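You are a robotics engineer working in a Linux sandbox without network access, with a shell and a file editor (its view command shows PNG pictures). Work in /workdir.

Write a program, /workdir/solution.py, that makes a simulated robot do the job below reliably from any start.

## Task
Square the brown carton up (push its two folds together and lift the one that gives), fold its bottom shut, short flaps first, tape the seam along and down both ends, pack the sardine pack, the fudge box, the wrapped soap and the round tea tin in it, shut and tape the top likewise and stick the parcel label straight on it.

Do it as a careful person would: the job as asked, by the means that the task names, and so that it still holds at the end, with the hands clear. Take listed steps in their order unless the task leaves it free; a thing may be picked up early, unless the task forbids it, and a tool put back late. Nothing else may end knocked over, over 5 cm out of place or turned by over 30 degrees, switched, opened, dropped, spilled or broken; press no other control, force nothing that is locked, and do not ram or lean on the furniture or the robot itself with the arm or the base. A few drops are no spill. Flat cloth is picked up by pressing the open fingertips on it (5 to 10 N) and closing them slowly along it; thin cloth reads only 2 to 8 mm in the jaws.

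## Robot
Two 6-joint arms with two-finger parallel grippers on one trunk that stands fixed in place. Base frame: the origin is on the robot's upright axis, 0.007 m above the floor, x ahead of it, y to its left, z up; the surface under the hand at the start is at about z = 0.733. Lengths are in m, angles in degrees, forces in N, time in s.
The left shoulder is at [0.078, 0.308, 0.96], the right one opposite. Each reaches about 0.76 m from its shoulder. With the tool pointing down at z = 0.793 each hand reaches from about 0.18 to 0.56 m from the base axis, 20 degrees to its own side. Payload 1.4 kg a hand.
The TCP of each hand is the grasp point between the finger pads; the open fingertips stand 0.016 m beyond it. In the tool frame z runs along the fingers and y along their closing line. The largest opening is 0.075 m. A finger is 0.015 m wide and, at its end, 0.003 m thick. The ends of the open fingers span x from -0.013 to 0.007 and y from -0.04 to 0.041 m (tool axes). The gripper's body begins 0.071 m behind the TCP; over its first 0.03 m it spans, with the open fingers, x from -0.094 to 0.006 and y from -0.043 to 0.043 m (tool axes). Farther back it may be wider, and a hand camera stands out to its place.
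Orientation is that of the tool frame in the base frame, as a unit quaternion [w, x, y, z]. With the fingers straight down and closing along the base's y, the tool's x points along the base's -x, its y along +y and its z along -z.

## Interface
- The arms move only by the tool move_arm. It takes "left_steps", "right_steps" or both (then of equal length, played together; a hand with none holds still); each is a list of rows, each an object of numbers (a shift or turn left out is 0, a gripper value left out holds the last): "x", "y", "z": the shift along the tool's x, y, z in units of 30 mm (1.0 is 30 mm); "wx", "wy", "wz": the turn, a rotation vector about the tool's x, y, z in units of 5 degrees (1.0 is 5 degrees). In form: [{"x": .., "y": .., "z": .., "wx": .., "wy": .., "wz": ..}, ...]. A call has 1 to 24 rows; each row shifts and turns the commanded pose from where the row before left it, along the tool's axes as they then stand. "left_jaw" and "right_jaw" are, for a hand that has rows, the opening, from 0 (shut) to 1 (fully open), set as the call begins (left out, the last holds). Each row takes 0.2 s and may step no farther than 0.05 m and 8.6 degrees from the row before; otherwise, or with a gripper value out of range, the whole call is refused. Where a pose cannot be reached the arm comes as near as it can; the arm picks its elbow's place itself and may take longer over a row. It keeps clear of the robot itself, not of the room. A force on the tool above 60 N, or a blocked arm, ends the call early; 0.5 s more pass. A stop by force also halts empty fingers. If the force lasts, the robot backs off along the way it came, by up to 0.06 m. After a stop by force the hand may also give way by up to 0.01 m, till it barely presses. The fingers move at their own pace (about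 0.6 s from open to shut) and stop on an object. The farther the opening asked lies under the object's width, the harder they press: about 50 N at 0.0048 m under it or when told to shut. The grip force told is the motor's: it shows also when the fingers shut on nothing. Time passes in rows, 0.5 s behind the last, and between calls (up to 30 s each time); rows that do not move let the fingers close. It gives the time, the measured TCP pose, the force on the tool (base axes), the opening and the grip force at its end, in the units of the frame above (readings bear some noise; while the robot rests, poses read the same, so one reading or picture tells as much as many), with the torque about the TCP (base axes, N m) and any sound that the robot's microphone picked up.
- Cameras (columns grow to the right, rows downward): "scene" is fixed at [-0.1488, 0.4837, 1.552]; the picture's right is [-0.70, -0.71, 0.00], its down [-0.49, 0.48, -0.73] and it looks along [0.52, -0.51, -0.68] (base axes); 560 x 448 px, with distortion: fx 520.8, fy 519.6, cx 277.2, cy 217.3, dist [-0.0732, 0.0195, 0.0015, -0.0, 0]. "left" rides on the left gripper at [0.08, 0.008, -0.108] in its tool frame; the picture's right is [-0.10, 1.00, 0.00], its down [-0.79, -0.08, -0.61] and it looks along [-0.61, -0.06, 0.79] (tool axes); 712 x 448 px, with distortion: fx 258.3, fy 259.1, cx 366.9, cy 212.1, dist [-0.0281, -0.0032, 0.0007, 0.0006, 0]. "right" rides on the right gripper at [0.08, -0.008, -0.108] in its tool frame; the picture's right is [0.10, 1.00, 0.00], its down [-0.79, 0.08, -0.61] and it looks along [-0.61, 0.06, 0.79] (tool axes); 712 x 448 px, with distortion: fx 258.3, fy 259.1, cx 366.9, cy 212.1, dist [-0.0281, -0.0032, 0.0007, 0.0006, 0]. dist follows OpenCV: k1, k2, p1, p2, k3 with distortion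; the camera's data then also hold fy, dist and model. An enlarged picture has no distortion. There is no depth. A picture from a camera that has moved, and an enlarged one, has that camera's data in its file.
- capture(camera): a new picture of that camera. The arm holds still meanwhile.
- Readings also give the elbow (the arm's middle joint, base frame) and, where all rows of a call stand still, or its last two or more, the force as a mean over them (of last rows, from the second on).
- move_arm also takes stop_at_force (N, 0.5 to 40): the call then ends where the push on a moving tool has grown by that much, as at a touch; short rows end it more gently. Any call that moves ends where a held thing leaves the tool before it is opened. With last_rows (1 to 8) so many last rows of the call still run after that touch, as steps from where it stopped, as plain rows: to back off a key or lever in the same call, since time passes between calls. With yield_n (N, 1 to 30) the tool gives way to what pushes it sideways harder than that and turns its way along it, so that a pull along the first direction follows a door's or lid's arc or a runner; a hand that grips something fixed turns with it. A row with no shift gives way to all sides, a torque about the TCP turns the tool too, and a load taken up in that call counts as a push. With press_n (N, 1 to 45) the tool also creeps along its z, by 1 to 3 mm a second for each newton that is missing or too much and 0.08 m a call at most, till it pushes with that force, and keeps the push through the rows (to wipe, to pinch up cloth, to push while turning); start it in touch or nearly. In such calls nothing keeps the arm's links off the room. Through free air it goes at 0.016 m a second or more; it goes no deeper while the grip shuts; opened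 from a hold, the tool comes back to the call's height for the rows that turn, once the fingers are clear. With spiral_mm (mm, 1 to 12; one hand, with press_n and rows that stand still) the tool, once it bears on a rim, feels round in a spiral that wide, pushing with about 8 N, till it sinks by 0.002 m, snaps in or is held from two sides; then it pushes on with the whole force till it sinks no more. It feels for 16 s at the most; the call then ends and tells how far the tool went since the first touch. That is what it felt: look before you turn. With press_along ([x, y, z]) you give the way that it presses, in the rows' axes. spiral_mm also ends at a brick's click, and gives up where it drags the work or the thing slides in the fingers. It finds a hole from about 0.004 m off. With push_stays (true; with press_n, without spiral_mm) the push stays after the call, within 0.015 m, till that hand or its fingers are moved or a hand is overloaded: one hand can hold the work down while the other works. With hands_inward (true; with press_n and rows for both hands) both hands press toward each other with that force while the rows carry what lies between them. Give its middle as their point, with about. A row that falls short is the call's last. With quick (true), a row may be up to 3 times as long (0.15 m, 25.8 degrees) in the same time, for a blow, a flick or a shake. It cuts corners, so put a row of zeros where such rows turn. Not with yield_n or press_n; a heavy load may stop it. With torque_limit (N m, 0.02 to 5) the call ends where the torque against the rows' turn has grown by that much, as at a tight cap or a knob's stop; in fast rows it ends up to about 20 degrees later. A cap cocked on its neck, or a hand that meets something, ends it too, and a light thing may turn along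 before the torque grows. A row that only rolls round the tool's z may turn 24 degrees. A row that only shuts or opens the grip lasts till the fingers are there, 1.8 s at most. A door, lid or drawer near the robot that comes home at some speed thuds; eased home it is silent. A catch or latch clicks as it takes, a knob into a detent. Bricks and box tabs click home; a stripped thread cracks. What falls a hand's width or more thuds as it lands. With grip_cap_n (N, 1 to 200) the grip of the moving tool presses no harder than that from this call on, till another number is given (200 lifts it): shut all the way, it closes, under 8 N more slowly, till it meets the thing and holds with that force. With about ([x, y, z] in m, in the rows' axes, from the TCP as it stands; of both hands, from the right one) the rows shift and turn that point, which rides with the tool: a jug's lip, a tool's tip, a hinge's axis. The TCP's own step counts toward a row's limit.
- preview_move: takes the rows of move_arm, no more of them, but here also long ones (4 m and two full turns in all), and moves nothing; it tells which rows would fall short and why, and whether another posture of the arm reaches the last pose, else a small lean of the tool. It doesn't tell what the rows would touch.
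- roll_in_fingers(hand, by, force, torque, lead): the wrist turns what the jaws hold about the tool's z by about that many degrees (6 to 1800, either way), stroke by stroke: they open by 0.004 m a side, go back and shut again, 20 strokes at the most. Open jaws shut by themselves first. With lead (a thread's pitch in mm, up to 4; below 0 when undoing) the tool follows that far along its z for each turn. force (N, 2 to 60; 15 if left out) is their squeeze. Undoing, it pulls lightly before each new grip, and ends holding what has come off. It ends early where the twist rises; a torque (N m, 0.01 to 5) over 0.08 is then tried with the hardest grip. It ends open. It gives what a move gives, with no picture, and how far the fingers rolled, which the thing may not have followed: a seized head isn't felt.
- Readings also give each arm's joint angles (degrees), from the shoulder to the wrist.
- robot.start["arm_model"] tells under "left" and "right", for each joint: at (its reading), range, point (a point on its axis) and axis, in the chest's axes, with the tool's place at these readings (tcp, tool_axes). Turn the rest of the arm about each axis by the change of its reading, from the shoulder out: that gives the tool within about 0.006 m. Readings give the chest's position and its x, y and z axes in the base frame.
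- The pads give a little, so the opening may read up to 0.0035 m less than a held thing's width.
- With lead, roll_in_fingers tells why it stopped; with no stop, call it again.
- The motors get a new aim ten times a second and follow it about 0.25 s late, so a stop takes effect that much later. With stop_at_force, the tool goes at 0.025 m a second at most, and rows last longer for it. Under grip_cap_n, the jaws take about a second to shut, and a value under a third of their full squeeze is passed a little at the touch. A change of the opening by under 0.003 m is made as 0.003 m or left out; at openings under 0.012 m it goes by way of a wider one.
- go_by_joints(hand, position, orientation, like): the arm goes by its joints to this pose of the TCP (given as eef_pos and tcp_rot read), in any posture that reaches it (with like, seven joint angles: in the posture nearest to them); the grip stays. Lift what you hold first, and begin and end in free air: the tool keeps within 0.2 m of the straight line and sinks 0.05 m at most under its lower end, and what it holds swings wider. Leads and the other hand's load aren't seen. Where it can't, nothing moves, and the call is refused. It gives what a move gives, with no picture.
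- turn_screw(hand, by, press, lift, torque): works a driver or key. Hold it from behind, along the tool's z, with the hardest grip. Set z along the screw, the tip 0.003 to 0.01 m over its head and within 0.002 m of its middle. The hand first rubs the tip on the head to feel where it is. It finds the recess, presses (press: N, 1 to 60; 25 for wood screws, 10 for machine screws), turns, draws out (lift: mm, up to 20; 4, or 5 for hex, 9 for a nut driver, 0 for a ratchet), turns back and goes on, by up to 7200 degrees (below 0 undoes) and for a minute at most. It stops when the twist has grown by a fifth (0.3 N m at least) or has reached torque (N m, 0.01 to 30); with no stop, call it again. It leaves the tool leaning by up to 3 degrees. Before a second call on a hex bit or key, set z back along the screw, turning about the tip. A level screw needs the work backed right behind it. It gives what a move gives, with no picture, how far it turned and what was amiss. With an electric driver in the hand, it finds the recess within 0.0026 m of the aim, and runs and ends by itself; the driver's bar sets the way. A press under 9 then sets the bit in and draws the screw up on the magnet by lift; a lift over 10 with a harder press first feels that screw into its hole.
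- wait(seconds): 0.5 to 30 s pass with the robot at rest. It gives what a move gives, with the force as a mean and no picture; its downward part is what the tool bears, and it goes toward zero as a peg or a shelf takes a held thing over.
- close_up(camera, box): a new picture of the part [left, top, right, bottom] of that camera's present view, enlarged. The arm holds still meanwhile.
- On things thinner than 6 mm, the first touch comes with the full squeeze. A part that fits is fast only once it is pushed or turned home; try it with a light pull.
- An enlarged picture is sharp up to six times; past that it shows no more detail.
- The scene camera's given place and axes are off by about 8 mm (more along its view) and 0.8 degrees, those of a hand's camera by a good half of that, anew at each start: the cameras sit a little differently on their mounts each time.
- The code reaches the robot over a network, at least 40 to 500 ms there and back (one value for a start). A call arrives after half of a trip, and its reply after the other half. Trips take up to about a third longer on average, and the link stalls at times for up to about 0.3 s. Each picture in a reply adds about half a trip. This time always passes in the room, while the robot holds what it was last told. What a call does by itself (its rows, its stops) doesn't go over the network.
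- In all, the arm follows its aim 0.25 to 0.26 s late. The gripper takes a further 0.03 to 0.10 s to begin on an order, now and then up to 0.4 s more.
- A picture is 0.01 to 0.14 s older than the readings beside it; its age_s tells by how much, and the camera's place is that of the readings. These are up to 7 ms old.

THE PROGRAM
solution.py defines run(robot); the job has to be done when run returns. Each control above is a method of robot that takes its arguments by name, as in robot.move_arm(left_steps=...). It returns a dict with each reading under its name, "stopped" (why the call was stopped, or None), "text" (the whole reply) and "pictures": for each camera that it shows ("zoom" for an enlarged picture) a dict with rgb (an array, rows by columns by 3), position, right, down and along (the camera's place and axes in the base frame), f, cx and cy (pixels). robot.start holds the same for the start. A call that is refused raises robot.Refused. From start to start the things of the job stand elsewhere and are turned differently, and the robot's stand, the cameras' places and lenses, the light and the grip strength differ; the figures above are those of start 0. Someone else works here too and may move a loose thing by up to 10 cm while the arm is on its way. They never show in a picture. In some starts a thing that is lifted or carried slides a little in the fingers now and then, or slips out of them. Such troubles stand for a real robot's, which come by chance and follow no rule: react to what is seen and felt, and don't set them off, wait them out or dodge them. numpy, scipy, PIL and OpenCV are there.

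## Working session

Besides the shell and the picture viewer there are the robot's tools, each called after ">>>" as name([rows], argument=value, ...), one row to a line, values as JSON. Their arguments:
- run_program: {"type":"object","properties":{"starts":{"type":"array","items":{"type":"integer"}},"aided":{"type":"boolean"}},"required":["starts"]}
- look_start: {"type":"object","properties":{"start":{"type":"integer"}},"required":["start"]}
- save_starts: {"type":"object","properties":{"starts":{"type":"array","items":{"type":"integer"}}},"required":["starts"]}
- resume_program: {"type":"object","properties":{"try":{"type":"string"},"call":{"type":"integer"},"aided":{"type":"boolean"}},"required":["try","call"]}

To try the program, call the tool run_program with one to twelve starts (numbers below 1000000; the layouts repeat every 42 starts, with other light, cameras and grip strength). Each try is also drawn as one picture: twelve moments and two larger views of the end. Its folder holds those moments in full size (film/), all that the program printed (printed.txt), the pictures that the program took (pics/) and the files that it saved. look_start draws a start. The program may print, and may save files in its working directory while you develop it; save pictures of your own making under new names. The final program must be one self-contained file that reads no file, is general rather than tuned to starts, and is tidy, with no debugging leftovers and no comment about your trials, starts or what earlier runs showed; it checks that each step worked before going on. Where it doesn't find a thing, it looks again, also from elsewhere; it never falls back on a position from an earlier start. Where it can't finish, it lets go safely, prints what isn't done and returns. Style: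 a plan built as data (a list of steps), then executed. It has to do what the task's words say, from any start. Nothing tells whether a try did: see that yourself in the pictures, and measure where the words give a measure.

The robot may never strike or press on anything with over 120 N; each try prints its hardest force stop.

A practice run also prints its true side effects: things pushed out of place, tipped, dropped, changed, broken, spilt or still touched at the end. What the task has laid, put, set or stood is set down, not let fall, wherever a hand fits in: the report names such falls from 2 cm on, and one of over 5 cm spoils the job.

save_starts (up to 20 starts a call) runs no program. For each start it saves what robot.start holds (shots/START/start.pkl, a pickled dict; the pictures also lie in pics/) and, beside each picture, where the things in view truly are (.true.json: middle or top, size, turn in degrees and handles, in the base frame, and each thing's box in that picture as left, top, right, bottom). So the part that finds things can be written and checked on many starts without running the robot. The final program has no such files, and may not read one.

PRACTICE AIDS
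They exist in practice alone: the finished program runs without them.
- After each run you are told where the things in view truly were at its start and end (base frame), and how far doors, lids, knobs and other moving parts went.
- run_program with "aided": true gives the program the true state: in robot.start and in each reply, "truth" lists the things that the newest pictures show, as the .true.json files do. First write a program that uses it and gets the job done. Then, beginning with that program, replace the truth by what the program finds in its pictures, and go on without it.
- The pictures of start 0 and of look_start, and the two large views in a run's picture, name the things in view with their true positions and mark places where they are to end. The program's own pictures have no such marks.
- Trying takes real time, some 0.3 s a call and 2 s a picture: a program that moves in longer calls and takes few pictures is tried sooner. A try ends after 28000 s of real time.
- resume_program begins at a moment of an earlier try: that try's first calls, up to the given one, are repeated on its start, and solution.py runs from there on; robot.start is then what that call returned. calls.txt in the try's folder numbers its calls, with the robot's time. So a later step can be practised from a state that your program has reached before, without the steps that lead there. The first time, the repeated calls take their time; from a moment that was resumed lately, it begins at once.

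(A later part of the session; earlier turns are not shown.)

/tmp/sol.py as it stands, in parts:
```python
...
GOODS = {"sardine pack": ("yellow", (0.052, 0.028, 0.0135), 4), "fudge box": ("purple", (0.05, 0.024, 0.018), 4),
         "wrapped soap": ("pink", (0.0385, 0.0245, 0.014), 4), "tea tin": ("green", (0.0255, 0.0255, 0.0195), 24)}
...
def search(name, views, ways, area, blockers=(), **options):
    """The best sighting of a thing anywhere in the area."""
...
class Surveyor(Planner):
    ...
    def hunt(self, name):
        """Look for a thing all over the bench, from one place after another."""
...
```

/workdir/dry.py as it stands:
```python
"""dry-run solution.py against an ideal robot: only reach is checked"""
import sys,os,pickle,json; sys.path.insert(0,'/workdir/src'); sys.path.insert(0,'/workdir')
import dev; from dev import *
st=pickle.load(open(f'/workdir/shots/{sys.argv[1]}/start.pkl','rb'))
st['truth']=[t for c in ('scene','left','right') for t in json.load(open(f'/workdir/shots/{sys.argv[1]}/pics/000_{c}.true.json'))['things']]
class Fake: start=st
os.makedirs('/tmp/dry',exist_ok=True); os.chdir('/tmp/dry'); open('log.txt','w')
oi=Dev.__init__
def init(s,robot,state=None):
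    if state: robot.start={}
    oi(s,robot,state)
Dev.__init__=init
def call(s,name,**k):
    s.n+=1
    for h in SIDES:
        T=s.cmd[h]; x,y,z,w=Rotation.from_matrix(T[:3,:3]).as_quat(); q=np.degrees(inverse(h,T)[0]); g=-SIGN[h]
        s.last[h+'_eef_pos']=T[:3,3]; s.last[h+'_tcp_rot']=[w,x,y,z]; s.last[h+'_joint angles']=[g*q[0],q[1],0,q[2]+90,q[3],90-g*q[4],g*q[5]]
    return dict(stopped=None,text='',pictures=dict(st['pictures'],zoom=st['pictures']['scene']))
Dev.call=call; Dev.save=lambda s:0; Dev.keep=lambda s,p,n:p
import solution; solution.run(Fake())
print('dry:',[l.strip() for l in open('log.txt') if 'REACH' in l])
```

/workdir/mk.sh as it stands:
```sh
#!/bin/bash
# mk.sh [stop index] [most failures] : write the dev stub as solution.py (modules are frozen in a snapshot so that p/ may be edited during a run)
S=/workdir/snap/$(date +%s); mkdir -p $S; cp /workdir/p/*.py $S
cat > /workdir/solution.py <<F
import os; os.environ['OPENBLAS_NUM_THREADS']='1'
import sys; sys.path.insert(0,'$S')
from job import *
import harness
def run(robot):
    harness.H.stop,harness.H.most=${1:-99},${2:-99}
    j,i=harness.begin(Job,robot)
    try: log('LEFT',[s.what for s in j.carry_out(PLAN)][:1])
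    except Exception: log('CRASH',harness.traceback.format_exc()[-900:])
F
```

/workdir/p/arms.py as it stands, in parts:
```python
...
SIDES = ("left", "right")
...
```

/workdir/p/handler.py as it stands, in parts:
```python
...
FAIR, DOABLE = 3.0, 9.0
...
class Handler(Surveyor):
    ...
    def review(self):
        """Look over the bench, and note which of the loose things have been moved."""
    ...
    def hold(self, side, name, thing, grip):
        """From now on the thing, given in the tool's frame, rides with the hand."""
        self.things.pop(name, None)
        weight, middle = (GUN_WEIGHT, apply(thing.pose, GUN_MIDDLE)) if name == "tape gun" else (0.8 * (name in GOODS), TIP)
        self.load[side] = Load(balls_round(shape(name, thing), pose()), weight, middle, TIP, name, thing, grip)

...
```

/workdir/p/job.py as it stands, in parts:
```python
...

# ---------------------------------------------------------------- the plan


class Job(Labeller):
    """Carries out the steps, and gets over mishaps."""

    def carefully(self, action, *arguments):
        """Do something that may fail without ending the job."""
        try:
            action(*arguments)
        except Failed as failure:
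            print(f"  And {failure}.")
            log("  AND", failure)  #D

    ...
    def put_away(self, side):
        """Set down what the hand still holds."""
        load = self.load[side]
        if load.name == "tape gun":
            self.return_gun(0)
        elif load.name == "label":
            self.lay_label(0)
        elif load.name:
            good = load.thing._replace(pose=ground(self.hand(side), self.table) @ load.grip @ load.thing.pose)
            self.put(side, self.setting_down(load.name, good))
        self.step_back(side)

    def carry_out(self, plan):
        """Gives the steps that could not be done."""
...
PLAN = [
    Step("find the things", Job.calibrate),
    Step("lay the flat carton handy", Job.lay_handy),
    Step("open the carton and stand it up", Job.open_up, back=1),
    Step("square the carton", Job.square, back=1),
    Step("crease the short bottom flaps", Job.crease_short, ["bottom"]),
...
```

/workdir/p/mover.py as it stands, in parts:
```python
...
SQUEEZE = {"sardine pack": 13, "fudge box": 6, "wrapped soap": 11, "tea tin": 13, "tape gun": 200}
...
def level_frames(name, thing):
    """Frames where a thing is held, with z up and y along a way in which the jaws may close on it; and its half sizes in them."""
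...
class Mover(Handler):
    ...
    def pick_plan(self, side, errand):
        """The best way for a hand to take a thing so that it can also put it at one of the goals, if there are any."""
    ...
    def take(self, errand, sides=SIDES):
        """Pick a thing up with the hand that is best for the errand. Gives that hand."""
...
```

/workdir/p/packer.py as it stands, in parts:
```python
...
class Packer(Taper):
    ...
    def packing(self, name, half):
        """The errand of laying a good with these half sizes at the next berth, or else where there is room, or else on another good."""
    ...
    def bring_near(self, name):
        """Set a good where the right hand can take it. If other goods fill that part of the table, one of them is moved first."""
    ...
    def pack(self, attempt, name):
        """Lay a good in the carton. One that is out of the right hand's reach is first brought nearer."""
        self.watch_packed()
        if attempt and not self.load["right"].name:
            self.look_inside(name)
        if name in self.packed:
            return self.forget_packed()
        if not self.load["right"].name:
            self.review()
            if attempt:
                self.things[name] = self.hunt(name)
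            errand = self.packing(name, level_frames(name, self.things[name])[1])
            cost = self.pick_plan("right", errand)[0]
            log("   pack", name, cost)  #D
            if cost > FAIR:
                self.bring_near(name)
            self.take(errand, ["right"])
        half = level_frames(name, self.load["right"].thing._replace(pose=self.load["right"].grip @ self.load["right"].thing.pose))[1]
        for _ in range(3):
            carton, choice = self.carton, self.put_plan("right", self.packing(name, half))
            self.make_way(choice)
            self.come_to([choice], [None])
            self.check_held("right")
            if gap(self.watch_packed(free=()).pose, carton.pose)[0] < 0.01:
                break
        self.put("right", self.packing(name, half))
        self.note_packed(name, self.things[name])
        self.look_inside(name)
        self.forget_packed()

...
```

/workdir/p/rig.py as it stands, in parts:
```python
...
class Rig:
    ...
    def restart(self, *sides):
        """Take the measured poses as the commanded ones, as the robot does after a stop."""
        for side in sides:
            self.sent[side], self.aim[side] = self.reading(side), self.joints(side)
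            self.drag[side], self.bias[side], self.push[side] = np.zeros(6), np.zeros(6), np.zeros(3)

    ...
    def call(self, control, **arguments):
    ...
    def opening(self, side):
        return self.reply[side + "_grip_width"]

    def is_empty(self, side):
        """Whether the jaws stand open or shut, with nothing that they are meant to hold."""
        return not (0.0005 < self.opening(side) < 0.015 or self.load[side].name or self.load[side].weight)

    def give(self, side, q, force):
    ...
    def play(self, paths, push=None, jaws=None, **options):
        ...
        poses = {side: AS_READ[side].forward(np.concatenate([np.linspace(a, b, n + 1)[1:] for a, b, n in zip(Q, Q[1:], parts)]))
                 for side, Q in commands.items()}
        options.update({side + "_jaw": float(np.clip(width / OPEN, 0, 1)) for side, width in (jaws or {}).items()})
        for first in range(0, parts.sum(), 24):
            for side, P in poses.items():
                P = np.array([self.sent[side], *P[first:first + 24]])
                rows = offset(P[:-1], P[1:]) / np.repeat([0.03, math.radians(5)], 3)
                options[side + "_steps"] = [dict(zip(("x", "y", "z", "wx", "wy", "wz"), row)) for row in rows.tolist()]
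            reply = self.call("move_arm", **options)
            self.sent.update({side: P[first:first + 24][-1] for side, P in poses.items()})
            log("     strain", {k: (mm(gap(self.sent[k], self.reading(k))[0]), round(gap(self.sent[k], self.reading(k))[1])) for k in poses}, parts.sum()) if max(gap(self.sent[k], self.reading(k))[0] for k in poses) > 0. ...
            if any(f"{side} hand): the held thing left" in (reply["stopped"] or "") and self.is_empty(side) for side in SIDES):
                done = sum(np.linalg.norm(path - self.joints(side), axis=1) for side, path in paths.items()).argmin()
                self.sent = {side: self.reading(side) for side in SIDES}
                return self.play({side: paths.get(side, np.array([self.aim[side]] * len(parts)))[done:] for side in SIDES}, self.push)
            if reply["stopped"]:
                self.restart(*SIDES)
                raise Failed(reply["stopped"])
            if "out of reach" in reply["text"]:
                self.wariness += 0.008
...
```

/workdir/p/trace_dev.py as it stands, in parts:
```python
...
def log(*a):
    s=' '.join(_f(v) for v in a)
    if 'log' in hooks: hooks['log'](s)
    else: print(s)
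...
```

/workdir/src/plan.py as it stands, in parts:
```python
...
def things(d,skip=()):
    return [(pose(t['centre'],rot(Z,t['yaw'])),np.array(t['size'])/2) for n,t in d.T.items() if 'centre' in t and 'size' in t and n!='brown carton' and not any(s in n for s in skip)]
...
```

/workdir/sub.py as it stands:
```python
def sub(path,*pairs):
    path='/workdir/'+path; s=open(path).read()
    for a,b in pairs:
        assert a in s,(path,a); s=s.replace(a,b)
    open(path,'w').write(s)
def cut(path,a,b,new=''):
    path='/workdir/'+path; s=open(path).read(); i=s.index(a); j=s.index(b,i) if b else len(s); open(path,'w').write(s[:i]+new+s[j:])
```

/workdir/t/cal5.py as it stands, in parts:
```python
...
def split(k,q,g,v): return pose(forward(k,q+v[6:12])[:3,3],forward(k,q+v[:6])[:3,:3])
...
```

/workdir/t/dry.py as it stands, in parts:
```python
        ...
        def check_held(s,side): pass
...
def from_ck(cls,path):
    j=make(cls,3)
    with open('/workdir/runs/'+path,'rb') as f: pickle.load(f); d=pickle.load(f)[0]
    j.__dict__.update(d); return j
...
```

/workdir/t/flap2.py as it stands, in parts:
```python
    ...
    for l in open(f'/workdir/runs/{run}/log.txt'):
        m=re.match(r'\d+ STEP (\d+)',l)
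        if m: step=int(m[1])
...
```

View /workdir/v/a.png

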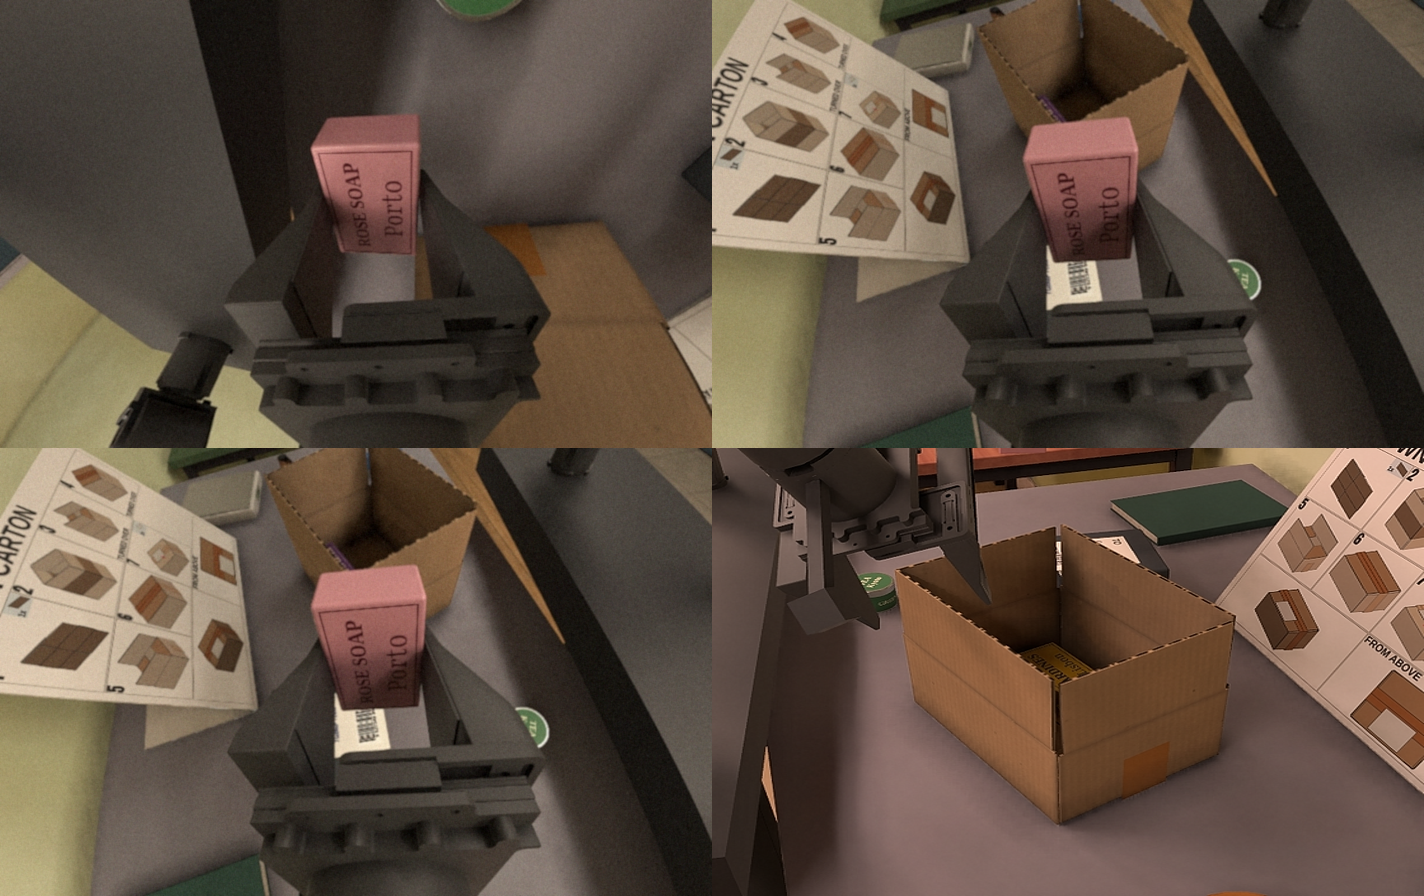

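```bash
cd /workdir; cat > e1.py <<'E'
from sub import *
sub('p/rig.py',
('''    def is_empty(self, side):
        """Whether the jaws stand open or shut, with nothing that they are meant to hold."""
        return not (0.0005 < self.opening(side) < 0.015 or self.load[side].name or self.load[side].weight)
''','''    def has_lost(self, side, before):
        """Whether the jaws, which stood at this opening before, may have lost something that they are meant to hold."""
        meant = 0.0005 < self.opening(side) < 0.015 or self.load[side].name or self.load[side].weight
        return bool(meant) and self.opening(side) < max(0.012, before - 0.002)
'''),
("""            reply = self.call("move_arm", **options)
""","""            openings, reply = {side: self.opening(side) for side in SIDES}, self.call("move_arm", **options)
"""),
("""and self.is_empty(side) for side in SIDES):""","""and not self.has_lost(side, openings[side]) for side in SIDES):"""))
sub('p/packer.py',
("""        if attempt and not self.load["right"].name:
""","""        if attempt:
"""),
("""        if not self.load["right"].name:
            self.review()
            if attempt:
                self.things[name] = self.hunt(name)
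            errand = self.packing(name, level_frames(name, self.things[name])[1])
            cost = self.pick_plan("right", errand)[0]
            log("   pack", name, cost)  #D
            if cost > FAIR:
                self.bring_near(name)
            self.take(errand, ["right"])
""","""        self.review()
        if attempt:
            self.things[name] = self.hunt(name)
        errand = self.packing(name, level_frames(name, self.things[name])[1])
        cost = self.pick_plan("right", errand)[0]
        log("   pack", name, cost)  #D
        if cost > FAIR:
            self.bring_near(name)
        self.take(errand, ["right"])
"""))
E
PYTHONPATH=. python3 e1.py; grep -n "is_empty" p/*.py; cat p/labeller.py; cat p/harness.py | cut -c1-200
```

```text
from packer import *

# ---------------------------------------------------------------- the label

# Where the fingertips take the label, in its frame.
LABEL_HOLD = -0.044 * X


class Labeller(Packer):
    """The left hand lays the label on the carton, and the right one presses it down."""

    def label_way(self, carton, fetch):
        """The left hand's way: to the label's free end and off the feeder, if it is to fetch it;
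        then over the carton, down so that the far end meets it first, and out from under the label."""
        skew, flip = grid(range(-25, 26, 5), (0, 180)).T
        grips = tip_at(LABEL_HOLD, rot(Z, skew) @ axes(X, Y) @ rot(Z, flip)) if fetch else inv(self.load["left"].thing.pose)[None]
        which, first, last = grid(range(len(grips)), (5, 12, 20, 28), (23, 29, 36)).T
        grips, top, box = grips[which.astype(int)], seam_frame(carton) @ turn(Z, 180), shape("carton", carton)

        def at(frame, ahead, up, pitch):
            return frame @ pose(LABEL_CREASE + ahead * X + up * Z, rot(Y, pitch)) @ pose(-LABEL_CREASE) @ grips

        feeder, others = self.things["feeder"].pose, self.solids("carton", "feeder") + box
        stages = [Stage(at(feeder, ahead, up, first), opening, others)
                  for ahead, up, opening in ((-0.06, 0.004, 0.05), (0, -0.001, 0.05), (0.004, 0.02, 0), (-0.015, 0.105, 0)) if fetch]
        stages += [Stage(at(top, ahead, up, pitch), opening, self.solids("carton"), box) for ahead, up, pitch, opening in
                   ((0.008, 0.06, 6, 0), (0.005, 0.026, 6, 0), (0.001, 0.01, last / 2, 0), (0, -0.001, last, 0), (-0.04, 0.016, last, 0.012))]
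        return self.choose("left", stages, (grips[:, 1, 2] / 0.4) ** 2 + (first / 25) ** 2 + ((last - 23) / 15) ** 2)

    def check_label(self):
        """See that the left hand has the label, and how that sits in the jaws."""
        label, hand = self.load["left"].thing, self.hand("left")

        def slid(v, frame=hand):
            return Thing(frame @ label.pose @ pose(LABEL_HOLD) @ nudge(v[:6]) @ pose(-LABEL_HOLD), v[6:])

        for attempt in range(2):
            if attempt:
                self.lookout("right", self.point("left"), 0.3, 0.15)
            views = self.look(("right", "scene"), apply(hand @ label.pose, 0.09 * grid((-1, 1), (-1, 1), [0])))
            result = fit(views, lambda v: shape("label", slid(v)), np.r_[np.zeros(6), label.form], [0.005, 0.005, 0.002, 0.02, 0.04, 0.12, 12],
                         self.blockers("label"), 0.006)
            peek("fit", "label", views, result.eyes, shape("label", slid(result.values)), result.match)  #D
            log("   held label", result.match, result.count, mm(result.values[:3]), np.degrees(result.values[3:6]).round(1), result.values[6])  #D
            if result.match > 0.35:
                return self.hold("left", "label", slid(result.values * [1, 1, 0, 0, 0, 1, 1], pose()), None)
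        self.load["left"] = Load()
        raise Failed("the label is not in the jaws")

    def take_label(self, attempt):
        """Pinch the label's free end and peel it off the feeder. The carton is moved first if it is in the way."""
        if self.load["left"].name or "label" in self.things:
            return
        carton = self.watch()
        log("   label way", why(self.label_way(carton, True)))  #D
        if self.label_way(carton, True).cost > FAIR + 1:
            self.shift(carton, *self.work_spots([carton], TAPING, 0.03), lambda there: 2 * self.label_way(there, True).cost)
        for _ in range(4):
            way = self.label_way(self.carton, True)
            self.make_way(way)
            self.come_to([way], [0.05])
            if self.close_look("left", "feeder"):
                break
        way = self.label_way(self.carton, True)
        log("   label way", why(way))  #D
        self.come_to([way], [0.05])
        self.creep({"left": blend(*way.poses[:2], np.array([0.6]))}, 0.002, 2, 4, speed=0.06)
        self.creep({"left": way.poses[1]}, 0.002, 3, 4, speed=0.04)
        if self.grip("left", 0) > 0.003:
            raise Failed("the jaws shut on something thicker than the label")
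        grip = self.things["feeder"].pose[:3, :3].T @ self.hand("left")[:3, :3]
        grip = tip_at(LABEL_HOLD, rot(Y, -math.degrees(math.asin(abs(grip[0, 1])))) @ grip)
        self.hold("left", "label", Thing(inv(grip), [20]), None)
        self.move({"left": way.poses[2:4]}, 0.03)
        self.check_label()

    def dabs(self, carton, opening, other=None):
        """The right hand's way to press along the label with its fingertips, beginning above its far end."""
        S = seam_frame(carton)
        tilt, flip = grid(range(-40, 41, 5), (0, 180)).T
        turns = S[:3, :3] @ rot(Y, 180 + tilt) @ rot(Z, flip) if opening else ANY_TURN
        poses = [tip_on(spot, turns, Z) for spot in apply(S, np.outer(np.linspace(-0.045, 0.045, 6), X))]
        stages = [Stage(P, opening, self.solids("carton", "label"), shape("carton", carton)) for P in poses]
        return self.choose("right", [Stage(pose(0.05 * Z) @ poses[0], opening, self.solids(), other=other)] + stages, 5 * (1 + turns[:, 2, 2]))

    def lay_label(self, attempt):
        """Lay the label along the middle of the seam, and let it go once the right fingertips pin it there."""
        if "label" in self.things:
            return
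        for _ in range(2):
            way = self.label_way(self.watch(free=["right"]), False)
            self.make_way(way)
            self.come_to([way], [None])
            self.check_label()
        carton = self.watch(free=())
        way = self.label_way(carton, False)
        pin = self.dabs(carton, 0, self.arms["left"].inverse(way.poses[3])[0])
        log("   lay", why(way, pin))  #D
        for goal in way.poses[:4]:
            self.creep({"left": goal}, 0.002, 2, 3, speed=GENTLY)
        self.come_to([pin])
        self.creep({"right": pin.poses[1]}, 0.004, 2, loose={"right": Z}, speed=0.035)
        self.move({"right": pin.poses[1]}, rest=3, push={"right": -8 * Z})
        self.release("left", 0.012)
        self.move({"left": way.poses[4]}, GENTLY)
        self.step_back("left")
        self.lift_off("right")

    def press_label(self, attempt):
        """Press the label down along its middle and its sides, and see that it lies flat and straight."""
        for opening in (0, 0.046):
            self.step_back("right")
            dabs = self.dabs(self.watch(), opening)
            self.come_to([dabs], [opening])
            for goal in dabs.poses[1:]:
                self.move({"right": pose(0.015 * Z) @ goal}, 0.06)
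                self.move({"right": goal}, 0.035)
                self.move({"right": goal}, rest=2, push={"right": -8 * Z})
                self.move({"right": np.array([goal, goal, pose(0.015 * Z) @ goal])}, 0.06)
            self.lift_off("right")
        self.step_back("right")
        wanted = Thing(seam_frame(self.watch()) @ turn(Z, 180), [0])
        views = self.look(around=corners(shape("carton", self.carton)))
        seen = refit("label", views, wanted, self.blockers("carton", "label"), lift=0.002, tilt=1.0, form=[1])
        peek("seen", self, "label", views, seen)  #D
        far, turned = gap(seen.thing.pose, wanted.pose)
        if seen.score < SEEN or far > 0.03 or turned > 7:
            raise Failed("the label does not lie straight on the carton")
"""development harness: logging, truth comparison, overlays, checkpoints for resume"""
import os,glob,pickle,time,json,traceback
import trace_dev
from models import *
from PIL import Image
TRUE={'tape gun':'blue tape gun','tea tin':'round tea tin','feeder':'parcel label','label':'parcel label','leaflet':'carton leaflet'}
class H: n=0; stop=99; fails=0; most=99; index=0; T={}; job=None; t0=time.time(); c0=time.process_time(); k=0; pics=True; shots=[]
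def write(s):
    with open('log.txt','a') as f: print(H.n,s,file=f)
def note(r):
    for t in r.get('truth',[]): H.T[t['name'].replace('brown carton ','')]=dict(t,n=H.n)
def on_call(rig,name,r):
    H.n+=1; note(r)
    if 'left_eef_pos' in r and name not in('capture','close_up'):
        with open('read.txt','a') as f: print(H.n,*[f"{s[0]} {np.round(1000*np.array(r[s+'_eef_pos'])).astype(int).tolist()} q {np.round(np.delete(r[s+'_joint angles'],2)).astype(int).tolist()} F {np.
    ex=[l[:150] for l in r['text'].split('\n') if l and not l.startswith(('time','stops so far','stopped in','left_','right_','chest','taken','heard')) and 'joints allow' not in l and 'times; it has' 
    snd=[l[7:] for l in r['text'].split('\n') if l.startswith('heard')]
    if snd and 'rip' not in snd[0] and 'snap' not in snd[0]: log('  HEARD',snd)
    if (ex and name!='close_up') or r['stopped']: log('  call',name,r['stopped'],ex)
    for k,p in r.get('pictures',{}).items():
        with open(f'shot{H.n:03d}.pkl','wb') as f: pickle.dump(dict(pic=p,last={a:b for a,b in (r if 'left_eef_pos' in r else rig.reply).items() if a!='pictures'},T=H.T,trim=rig.trim),f)
def true_carton(T=None):
    T=T or H.T; ws=[(T[w+' wall']['n'],T[w+' wall']['now'] if w!='back' else 180-T[w+' wall']['now']) for w in ('left','right','back') if w+' wall' in T]
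    if not ws: return None
    form=np.array([max(ws)[1]]+[T.get(f'{w} {e} flap',{'now':0})['now'] for w,e in HINGES[1:]]); A=[];B=[];n=[]
    for k,s in carton_plates(Thing(pose(),form)).items():
        name='brown carton' if k=='front' else k+' wall' if isinstance(k,str) else f'{k[0]} {k[1]} flap'
        if name in T: A.append(s.pose[:3,3]);B.append(T[name]['centre']);n.append(T[name]['n'])
    m=np.array(n)>=sorted(n)[-3]; A=np.array(A)[m];B=np.array(B)[m]
    R=Rotation.align_vectors(B-B.mean(0),A-A.mean(0))[0].as_matrix()
    return Thing(pose(B.mean(0)-R@A.mean(0),R),form)
def true_thing(name):
    if name=='carton': return true_carton()
    t=H.T.get(TRUE.get(name,name))
    if t is None or name=='leaflet': return None
    T=pose(t['centre'],rot(Z,t['yaw']+90*(name in('feeder','label'))))
    return Thing(T@pose([.1405,-.0495,0]) if name=='tape gun' else T,[t['size'][0]/2/GOODS[name][1][0]] if name in GOODS else [])
def say_carton(c): B=c.pose; return (mm(B[:3,3]-[0,0,H.job.table]),'yaw',round(heading(B[:3,0])),'roll',round(math.degrees(math.atan2(B[2,1],B[2,2]))),'pitch',round(math.degrees(math.asin(B[2,0]))),'c
def truth(tag='',name='carton'):
    t=true_thing(name)
    if t is None: return log('   ',tag) if tag else None
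    log('   ',tag,'TRUE',*(say_carton(t) if name=='carton' else (name,mm(t.pose[:3,3]-[0,0,H.job.table]),round(heading(t.pose[:3,0])),'tilt',H.T[TRUE.get(name,name)].get('tilt'))))
def draw(view,eye,solids):
    img=view.rgb.copy(); img[view.clear<0.5]=img[view.clear<0.5]*[1,1,0.8]+[0,0,35]
    P,o,w,inner=outline(view,eye,solids,TRUNK[:1],0.008)
    for (u,v),i in zip(view.project(P,eye),inner): cv2.circle(img,(int(u*16),int(v*16)),12,(255,255,0) if i else (0,255,0),-1,cv2.LINE_AA,4)
    return img,len(P)
def on_fit(name,views,eyes,solids,score):
    if not H.pics: return
    I=[draw(v,e,solids) for v,e in zip(views,eyes)]
    if len(I)>3: I=sorted(I,key=lambda i:-i[1])[:3]
    h=max(i[0].shape[0] for i in I); img=np.hstack([np.pad(i[0],((0,h-i[0].shape[0]),(0,0),(0,0))) for i in I]); H.k+=1
    cv2.putText(img,f'{H.n} {name} {score:.2f}',(5,25),0,0.8,(255,255,255),2); Image.fromarray(img).save(f'o{H.n:03d}_{H.k:03d}_{name.replace(" ","")}.jpg',quality=90)
def on_seen(job,name,views,seen):
    on_fit(name,views,seen.fit.eyes,shape(name,seen.thing),seen.score); t=true_thing(name); s=seen.thing; e=()
    if t is not None:
        dy=wrap(heading(s.pose[:3,0])-heading(t.pose[:3,0]),180 if name in GOODS else 360)*(name!='tea tin')
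        e=('ERR',mm(s.pose[:3,3]-t.pose[:3,3]),round(dy,1),np.round(np.array(s.form)-(t.form if name!='label' else 0),2 if name in GOODS else 0))
    log('  seen',name,'%.2f/%.2f'%(seen.score,seen.fit.match),seen.fit.count,*(say_carton(s) if name=='carton' else (mm(s.pose[:3,3]-[0,0,job.table]),round(heading(s.pose[:3,0])))),*e)
def on_held(name,thing):
    t=H.T.get(TRUE.get(name,name))
    if t is None or H.n-t['n']>3: return ''
    if name!='tape gun': return 'ERR',mm(thing.pose[:3,3]-t['centre'])
    G=thing.pose; e=apply(G,[-.1405,.0495,0])-t['centre']; e2=apply(G,[-.234,.0326,0])-t.get('handles',[[0,0,0]])[0]
    return 'ERR',mm(e),'roller',mm(2.5*e-1.5*e2)
def key(r): return np.r_[r['time'],r['left_joint angles'],r['right_joint angles']]
def checkpoint(job,index,label=''):
    d={k:v for k,v in job.__dict__.items() if k!='robot'}; d['reply']={k:v for k,v in job.reply.items() if k!='pictures'}
    with open(f'ck{H.n:04d}.pkl','wb') as f: pickle.dump(key(job.reply),f); pickle.dump((d,index,H.n,H.T),f)
    log('STEP',index,label,'| sim',round(job.reply['time']),'wall',round(time.time()-H.t0),'cpu',round(time.process_time()-H.c0)); return index>=H.stop
def on_failed(job,n,label,failure):
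    log('FAILED',label,failure,[f'{f.name}:{f.lineno}' for f in traceback.extract_tb(failure.__traceback__)[1:]]); H.fails+=1
    job.look(); truth('at failure'); return H.fails>=H.most
def restore(job):
    H.job=job; trace_dev.hooks.update(log=write,call=on_call,fit=on_fit,seen=on_seen,truth=truth,held=on_held,checkpoint=checkpoint,failed=on_failed,start=lambda:H.index); r=job.robot.start; index=0; 
    if r['time']>0:
        fs=sorted(glob.glob('/workdir/runs/*_'+os.getcwd().split('_')[-1]+'/ck????.pkl'))[::-1]
        e=[np.abs(pickle.load(open(f,'rb'))-key(r)).sum() for f in fs]; name=fs[int(np.argmin(e))],min(e)
        with open(name[0],'rb') as f: pickle.load(f); d,index,H.n,H.T=pickle.load(f)
        job.__dict__.update(dict(dict(shut=set(),packed={}),**d))
    note(r); log('begin',time.strftime('%X'),name); H.index=index; return index
def begin(cls,robot):
    if robot.start['time']>0: job=cls.__new__(cls); job.robot=robot
    else: job=cls(robot)
    return job,restore(job)
```

```bash
cd /workdir; cat > e1.py <<'E'
from sub import *
sub('p/job.py',
("""                self.review()
                step.action""","""                self.review()
                for side in SIDES:
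                    if self.load[side].name in GOODS:
                        self.put_away(side)
                step.action"""),
("""        except Failed as failure:
            print(f"  And""","""        except MISHAPS as failure:
            print(f"  And"""),
("""            except Failed as failure:
                print(f"Could""","""            except MISHAPS as failure:
                print(f"Could"""),
("""# ---------------------------------------------------------------- the plan

""","""# ---------------------------------------------------------------- the plan

# A step also counts as failed if things lie so oddly that a reckoning has no answer.
MISHAPS = Failed, ArithmeticError, LookupError, TypeError, ValueError

"""),
("""        elif load.name:
            good =""","""        elif load.name:
            self.check_held(side)
            load = self.load[side]
            good ="""),
("""log("  AND", failure)""","""log("  AND" if isinstance(failure, Failed) else "CRASH", failure)"""))
sub('p/harness.py',("log('FAILED',label,failure,","log('FAILED',label,failure if type(failure).__name__=='Failed' else 'CRASH '+repr(failure),"))
E
PYTHONPATH=. python3 e1.py; cat t/dry.py; cat t/smoke.py
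```

```text
from common import *
from survey import *
import copy
LAY=pickle.load(open('/workdir/t/lay.pkl','rb')); st=pickle.load(open('/workdir/shots/9/start.pkl','rb'))
def make(cls,n):
    class Fake:
        start=st; Refused=KeyError; t=0
        def move_arm(s,**k):
            s.t+=.7+.2*max([len(b) for a,b in k.items() if 'steps' in a]+[0]); r=dict(j.reply,stopped=None,text='',time=s.t)
            for h in SIDES:
                T=AS_READ[h].forward(j.aim[h]); r[h+'_eef_pos']=T[:3,3]; r[h+'_tcp_rot']=np.roll(Rotation.from_matrix(T[:3,:3]).as_quat(),1)
                if h+'_jaw' in k: r[h+'_grip_width']=max(k[h+'_jaw']*.075,getattr(j,'fake_width',.003))
            return r
        wait=move_arm
    class Dry(cls):
        def shoot(s,*a,**k): pass
        look=shoot
        def watch(s,*g,**k):
            if g: s.things['carton']=g[0]
            return s.carton
        def close_look(s,side,name): j.fake_width=2*GOODS[name][1][1] if name in GOODS else .022; return True
        def review(s): pass
        def check_held(s,side): pass
        def pinch(s,*a): j.fake_width=.003; cls.pinch(s,*a)
    j=Dry(Fake()); j.table,j.things=copy.deepcopy(LAY[n]); j.home=dict(j.things)
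    feet=corners([s for s in j.solids() if s.colour]); j.free=cv2.convexHull(feet[feet[:,2]<j.table+.02,:2].astype(np.float32))[:,0].astype(float)
    j.step_back(); return j
def from_ck(cls,path):
    j=make(cls,3)
    with open('/workdir/runs/'+path,'rb') as f: pickle.load(f); d=pickle.load(f)[0]
    j.__dict__.update(d); return j
def replay(cls,run,n,count=3):
    """A job in the state of the last checkpoint before call n, with the readings and the last pictures of call n; its real watch() is j.real_watch."""
    import harness,os,types
    ck=[f for f in sorted(glob.glob(f'/workdir/runs/{run}/ck*.pkl')) if int(f[-8:-4])<=n][-1]
    j=from_ck(cls,ck[14:]); shots=[]
    for k in range(n-count+1,n+1):
        d=pickle.load(open(f'/workdir/runs/{run}/shot{k:03d}.pkl','rb')); r=j.reply=d['last']; p=d['pic']
        cam=min(SIDES,key=lambda s:np.linalg.norm(np.array(r[s+'_eef_pos'])-p['position'])); cam=cam if np.linalg.norm(np.array(r[cam+'_eef_pos'])-p['position'])<.2 else 'scene'
        shots.append(j.snapshot(cam,p))
    j.restart(*SIDES); harness.H.T=d['T']; harness.H.job=j; j.true=harness.true_carton()
    j.look=lambda *a,**k:[j.view(s) for s in shots]; j.real_watch=types.MethodType(cls.watch,j); return j
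# smoke.py : run steps with a fake robot from real checkpoints, to catch Python errors
from dry import *
from job import *
import traceback,trace_dev,re
trace_dev.hooks['log']=lambda s:None
def ck(run,label,nth=0): return [f'{run}/ck{int(l.split()[0]):04d}.pkl' for l in open(f'/workdir/runs/{run}/log.txt') if re.search(r'STEP \d+ '+label,l)][nth]
R='090_start8'; C=[('090_start5','calibrate',0,'lay_handy'),('090_start5','turn_over',0,'pack','sardine pack'),(R,'lay_handy',0,'open_up'),(R,'open_up',0,'square'),('090_start9','open_up',0,'square'),(R,'square',0,'crease_short','bottom'),
(R,'crease_short',0,'fold_short','bottom'),(R,'fold_short',0,'fold_long','bottom'),(R,'fold_long',0,'set_for_taping','bottom'),(R,'set_for_taping',0,'tape','bottom'),(R,'tape',0,'return_gun'),(R,'return_gun',0,'turn_over'),(R,'pack',3,'set_handy'),(R,'set_handy',0,'crease_short','top'),
(R,'return_gun',1,'take_label'),(R,'take_label',0,'lay_label'),(R,'lay_label',0,'press_label')]
for run,label,nth,act,*a in C:
    if sys.argv[1:] and act not in sys.argv: continue
    j=from_ck(Job,ck(run,label,nth)); j.restart(*SIDES); j.look_inside=lambda n:None; j.hunt=lambda n:j.things[n]
    try: getattr(j,act)(0,*a); print(act,'ok',end='; ')
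    except Failed as f:
        print(act,f,end='; '); j.recover(); [j.carefully(j.put_away,s) for s in SIDES if j.load[s].name in GOODS]
    except Exception: print('\n',act,'CRASH',[f'{f.name}:{f.lineno}' for f in traceback.extract_tb(sys.exc_info()[2])[1:]],sys.exc_info()[1])
```

```bash
cd /workdir; cat > t/inject.py <<'E'
# inject.py RUN_startN [per step] : stop or slip at random calls with a fake robot, to catch errors in the recovery
from dry import *
from job import *
import traceback,trace_dev,re,packer,labeller,types,time
run=sys.argv[1]; per=int(sys.argv[2]); rng=np.random.default_rng(int(sys.argv[3]) if sys.argv[3:] else 0); NS=types.SimpleNamespace
packer.search=lambda *a,**k:NS(score=0,thing=None)
labeller.fit=lambda v,f,x,*a,**k:NS(match=1,values=np.array(x,float),eyes=None,count=1)
labeller.refit=lambda n,v,t,*a,**k:NS(score=1,thing=t)
cks={}
for l in open(f'/workdir/runs/{run}/log.txt'):
    m=re.search(r'STEP (\d+)',l)
    if m: cks[int(m[1])]=f'{run}/ck{int(l.split()[0]):04d}.pkl'
def trial(i,at,slip):
    j=from_ck(Job,cks[i]); j.restart(*SIDES); j.hunt=lambda n:j.things[n]; j.look=lambda *a,**k:[NS(tones=np.zeros((2,2,3),np.float32))]; out=[]; n=[0]; real=j.robot.move_arm
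    j.fake_width=max([.003]+[j.opening(s) for s in SIDES if j.load[s].name in SQUEEZE])
    def move_arm(**k):
        n[0]+=1
        if i==22: j.fake_width=.0004
        r=real(**k); r['text']='heard: rip rip rip rip'
        if n[0]==at:
            r['stopped']='injected'
            for s in SIDES:
                if slip and (j.load[s].name in SQUEEZE or r[s+'_grip_width']<.01): r[s+'_grip_width']=0
        return r
    j.robot.move_arm=j.robot.wait=move_arm
    def failed(job,k,label,f): out.append((label,traceback.extract_tb(f.__traceback__)[2:3] and traceback.extract_tb(f.__traceback__)[2].name,str(f)[:45]) if isinstance(f,Failed) else ('CRASH',repr(f),[f'{x.name}:{x.lineno}' for x in traceback.extract_tb(f.__traceback__)[1:]]))
    trace_dev.hooks.update(log=lambda s:out.append(s.strip()[:60]) if 'CRASH' in s or 'AND' in s else None,start=lambda:i,checkpoint=lambda job,k,l:k>i,failed=failed)
    try: left=j.carry_out(PLAN)
    except Exception as e: left=['x']; out.append(('CRASH',repr(e),[f'{x.name}:{x.lineno}' for x in traceback.extract_tb(e.__traceback__)[1:]]))
    return n[0],out,left
for i in sorted(cks)[:-1]:
    N,out,left=trial(i,0,0); print('STEP',i,PLAN[i].what,N,out,flush=True)
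    for at in sorted(set(rng.integers(1,N+1,per))) if N else ():
        slip=rng.random()<.4; n,out,left=trial(i,at,slip)
        if len(out)>1 or left: print('   ',at,slip,'GAVE UP' if left else '',out[:3],flush=True)
E
cd t; (OPENBLAS_NUM_THREADS=1 nohup python3 inject.py 096_start3 6 > inj.txt 2>&1 &) ; sleep 60; cat inj.txt | cut -c1-250; cd ..; ./mk.sh 3 4
```

```text
STEP 1 lay the flat carton handy 71 []
```

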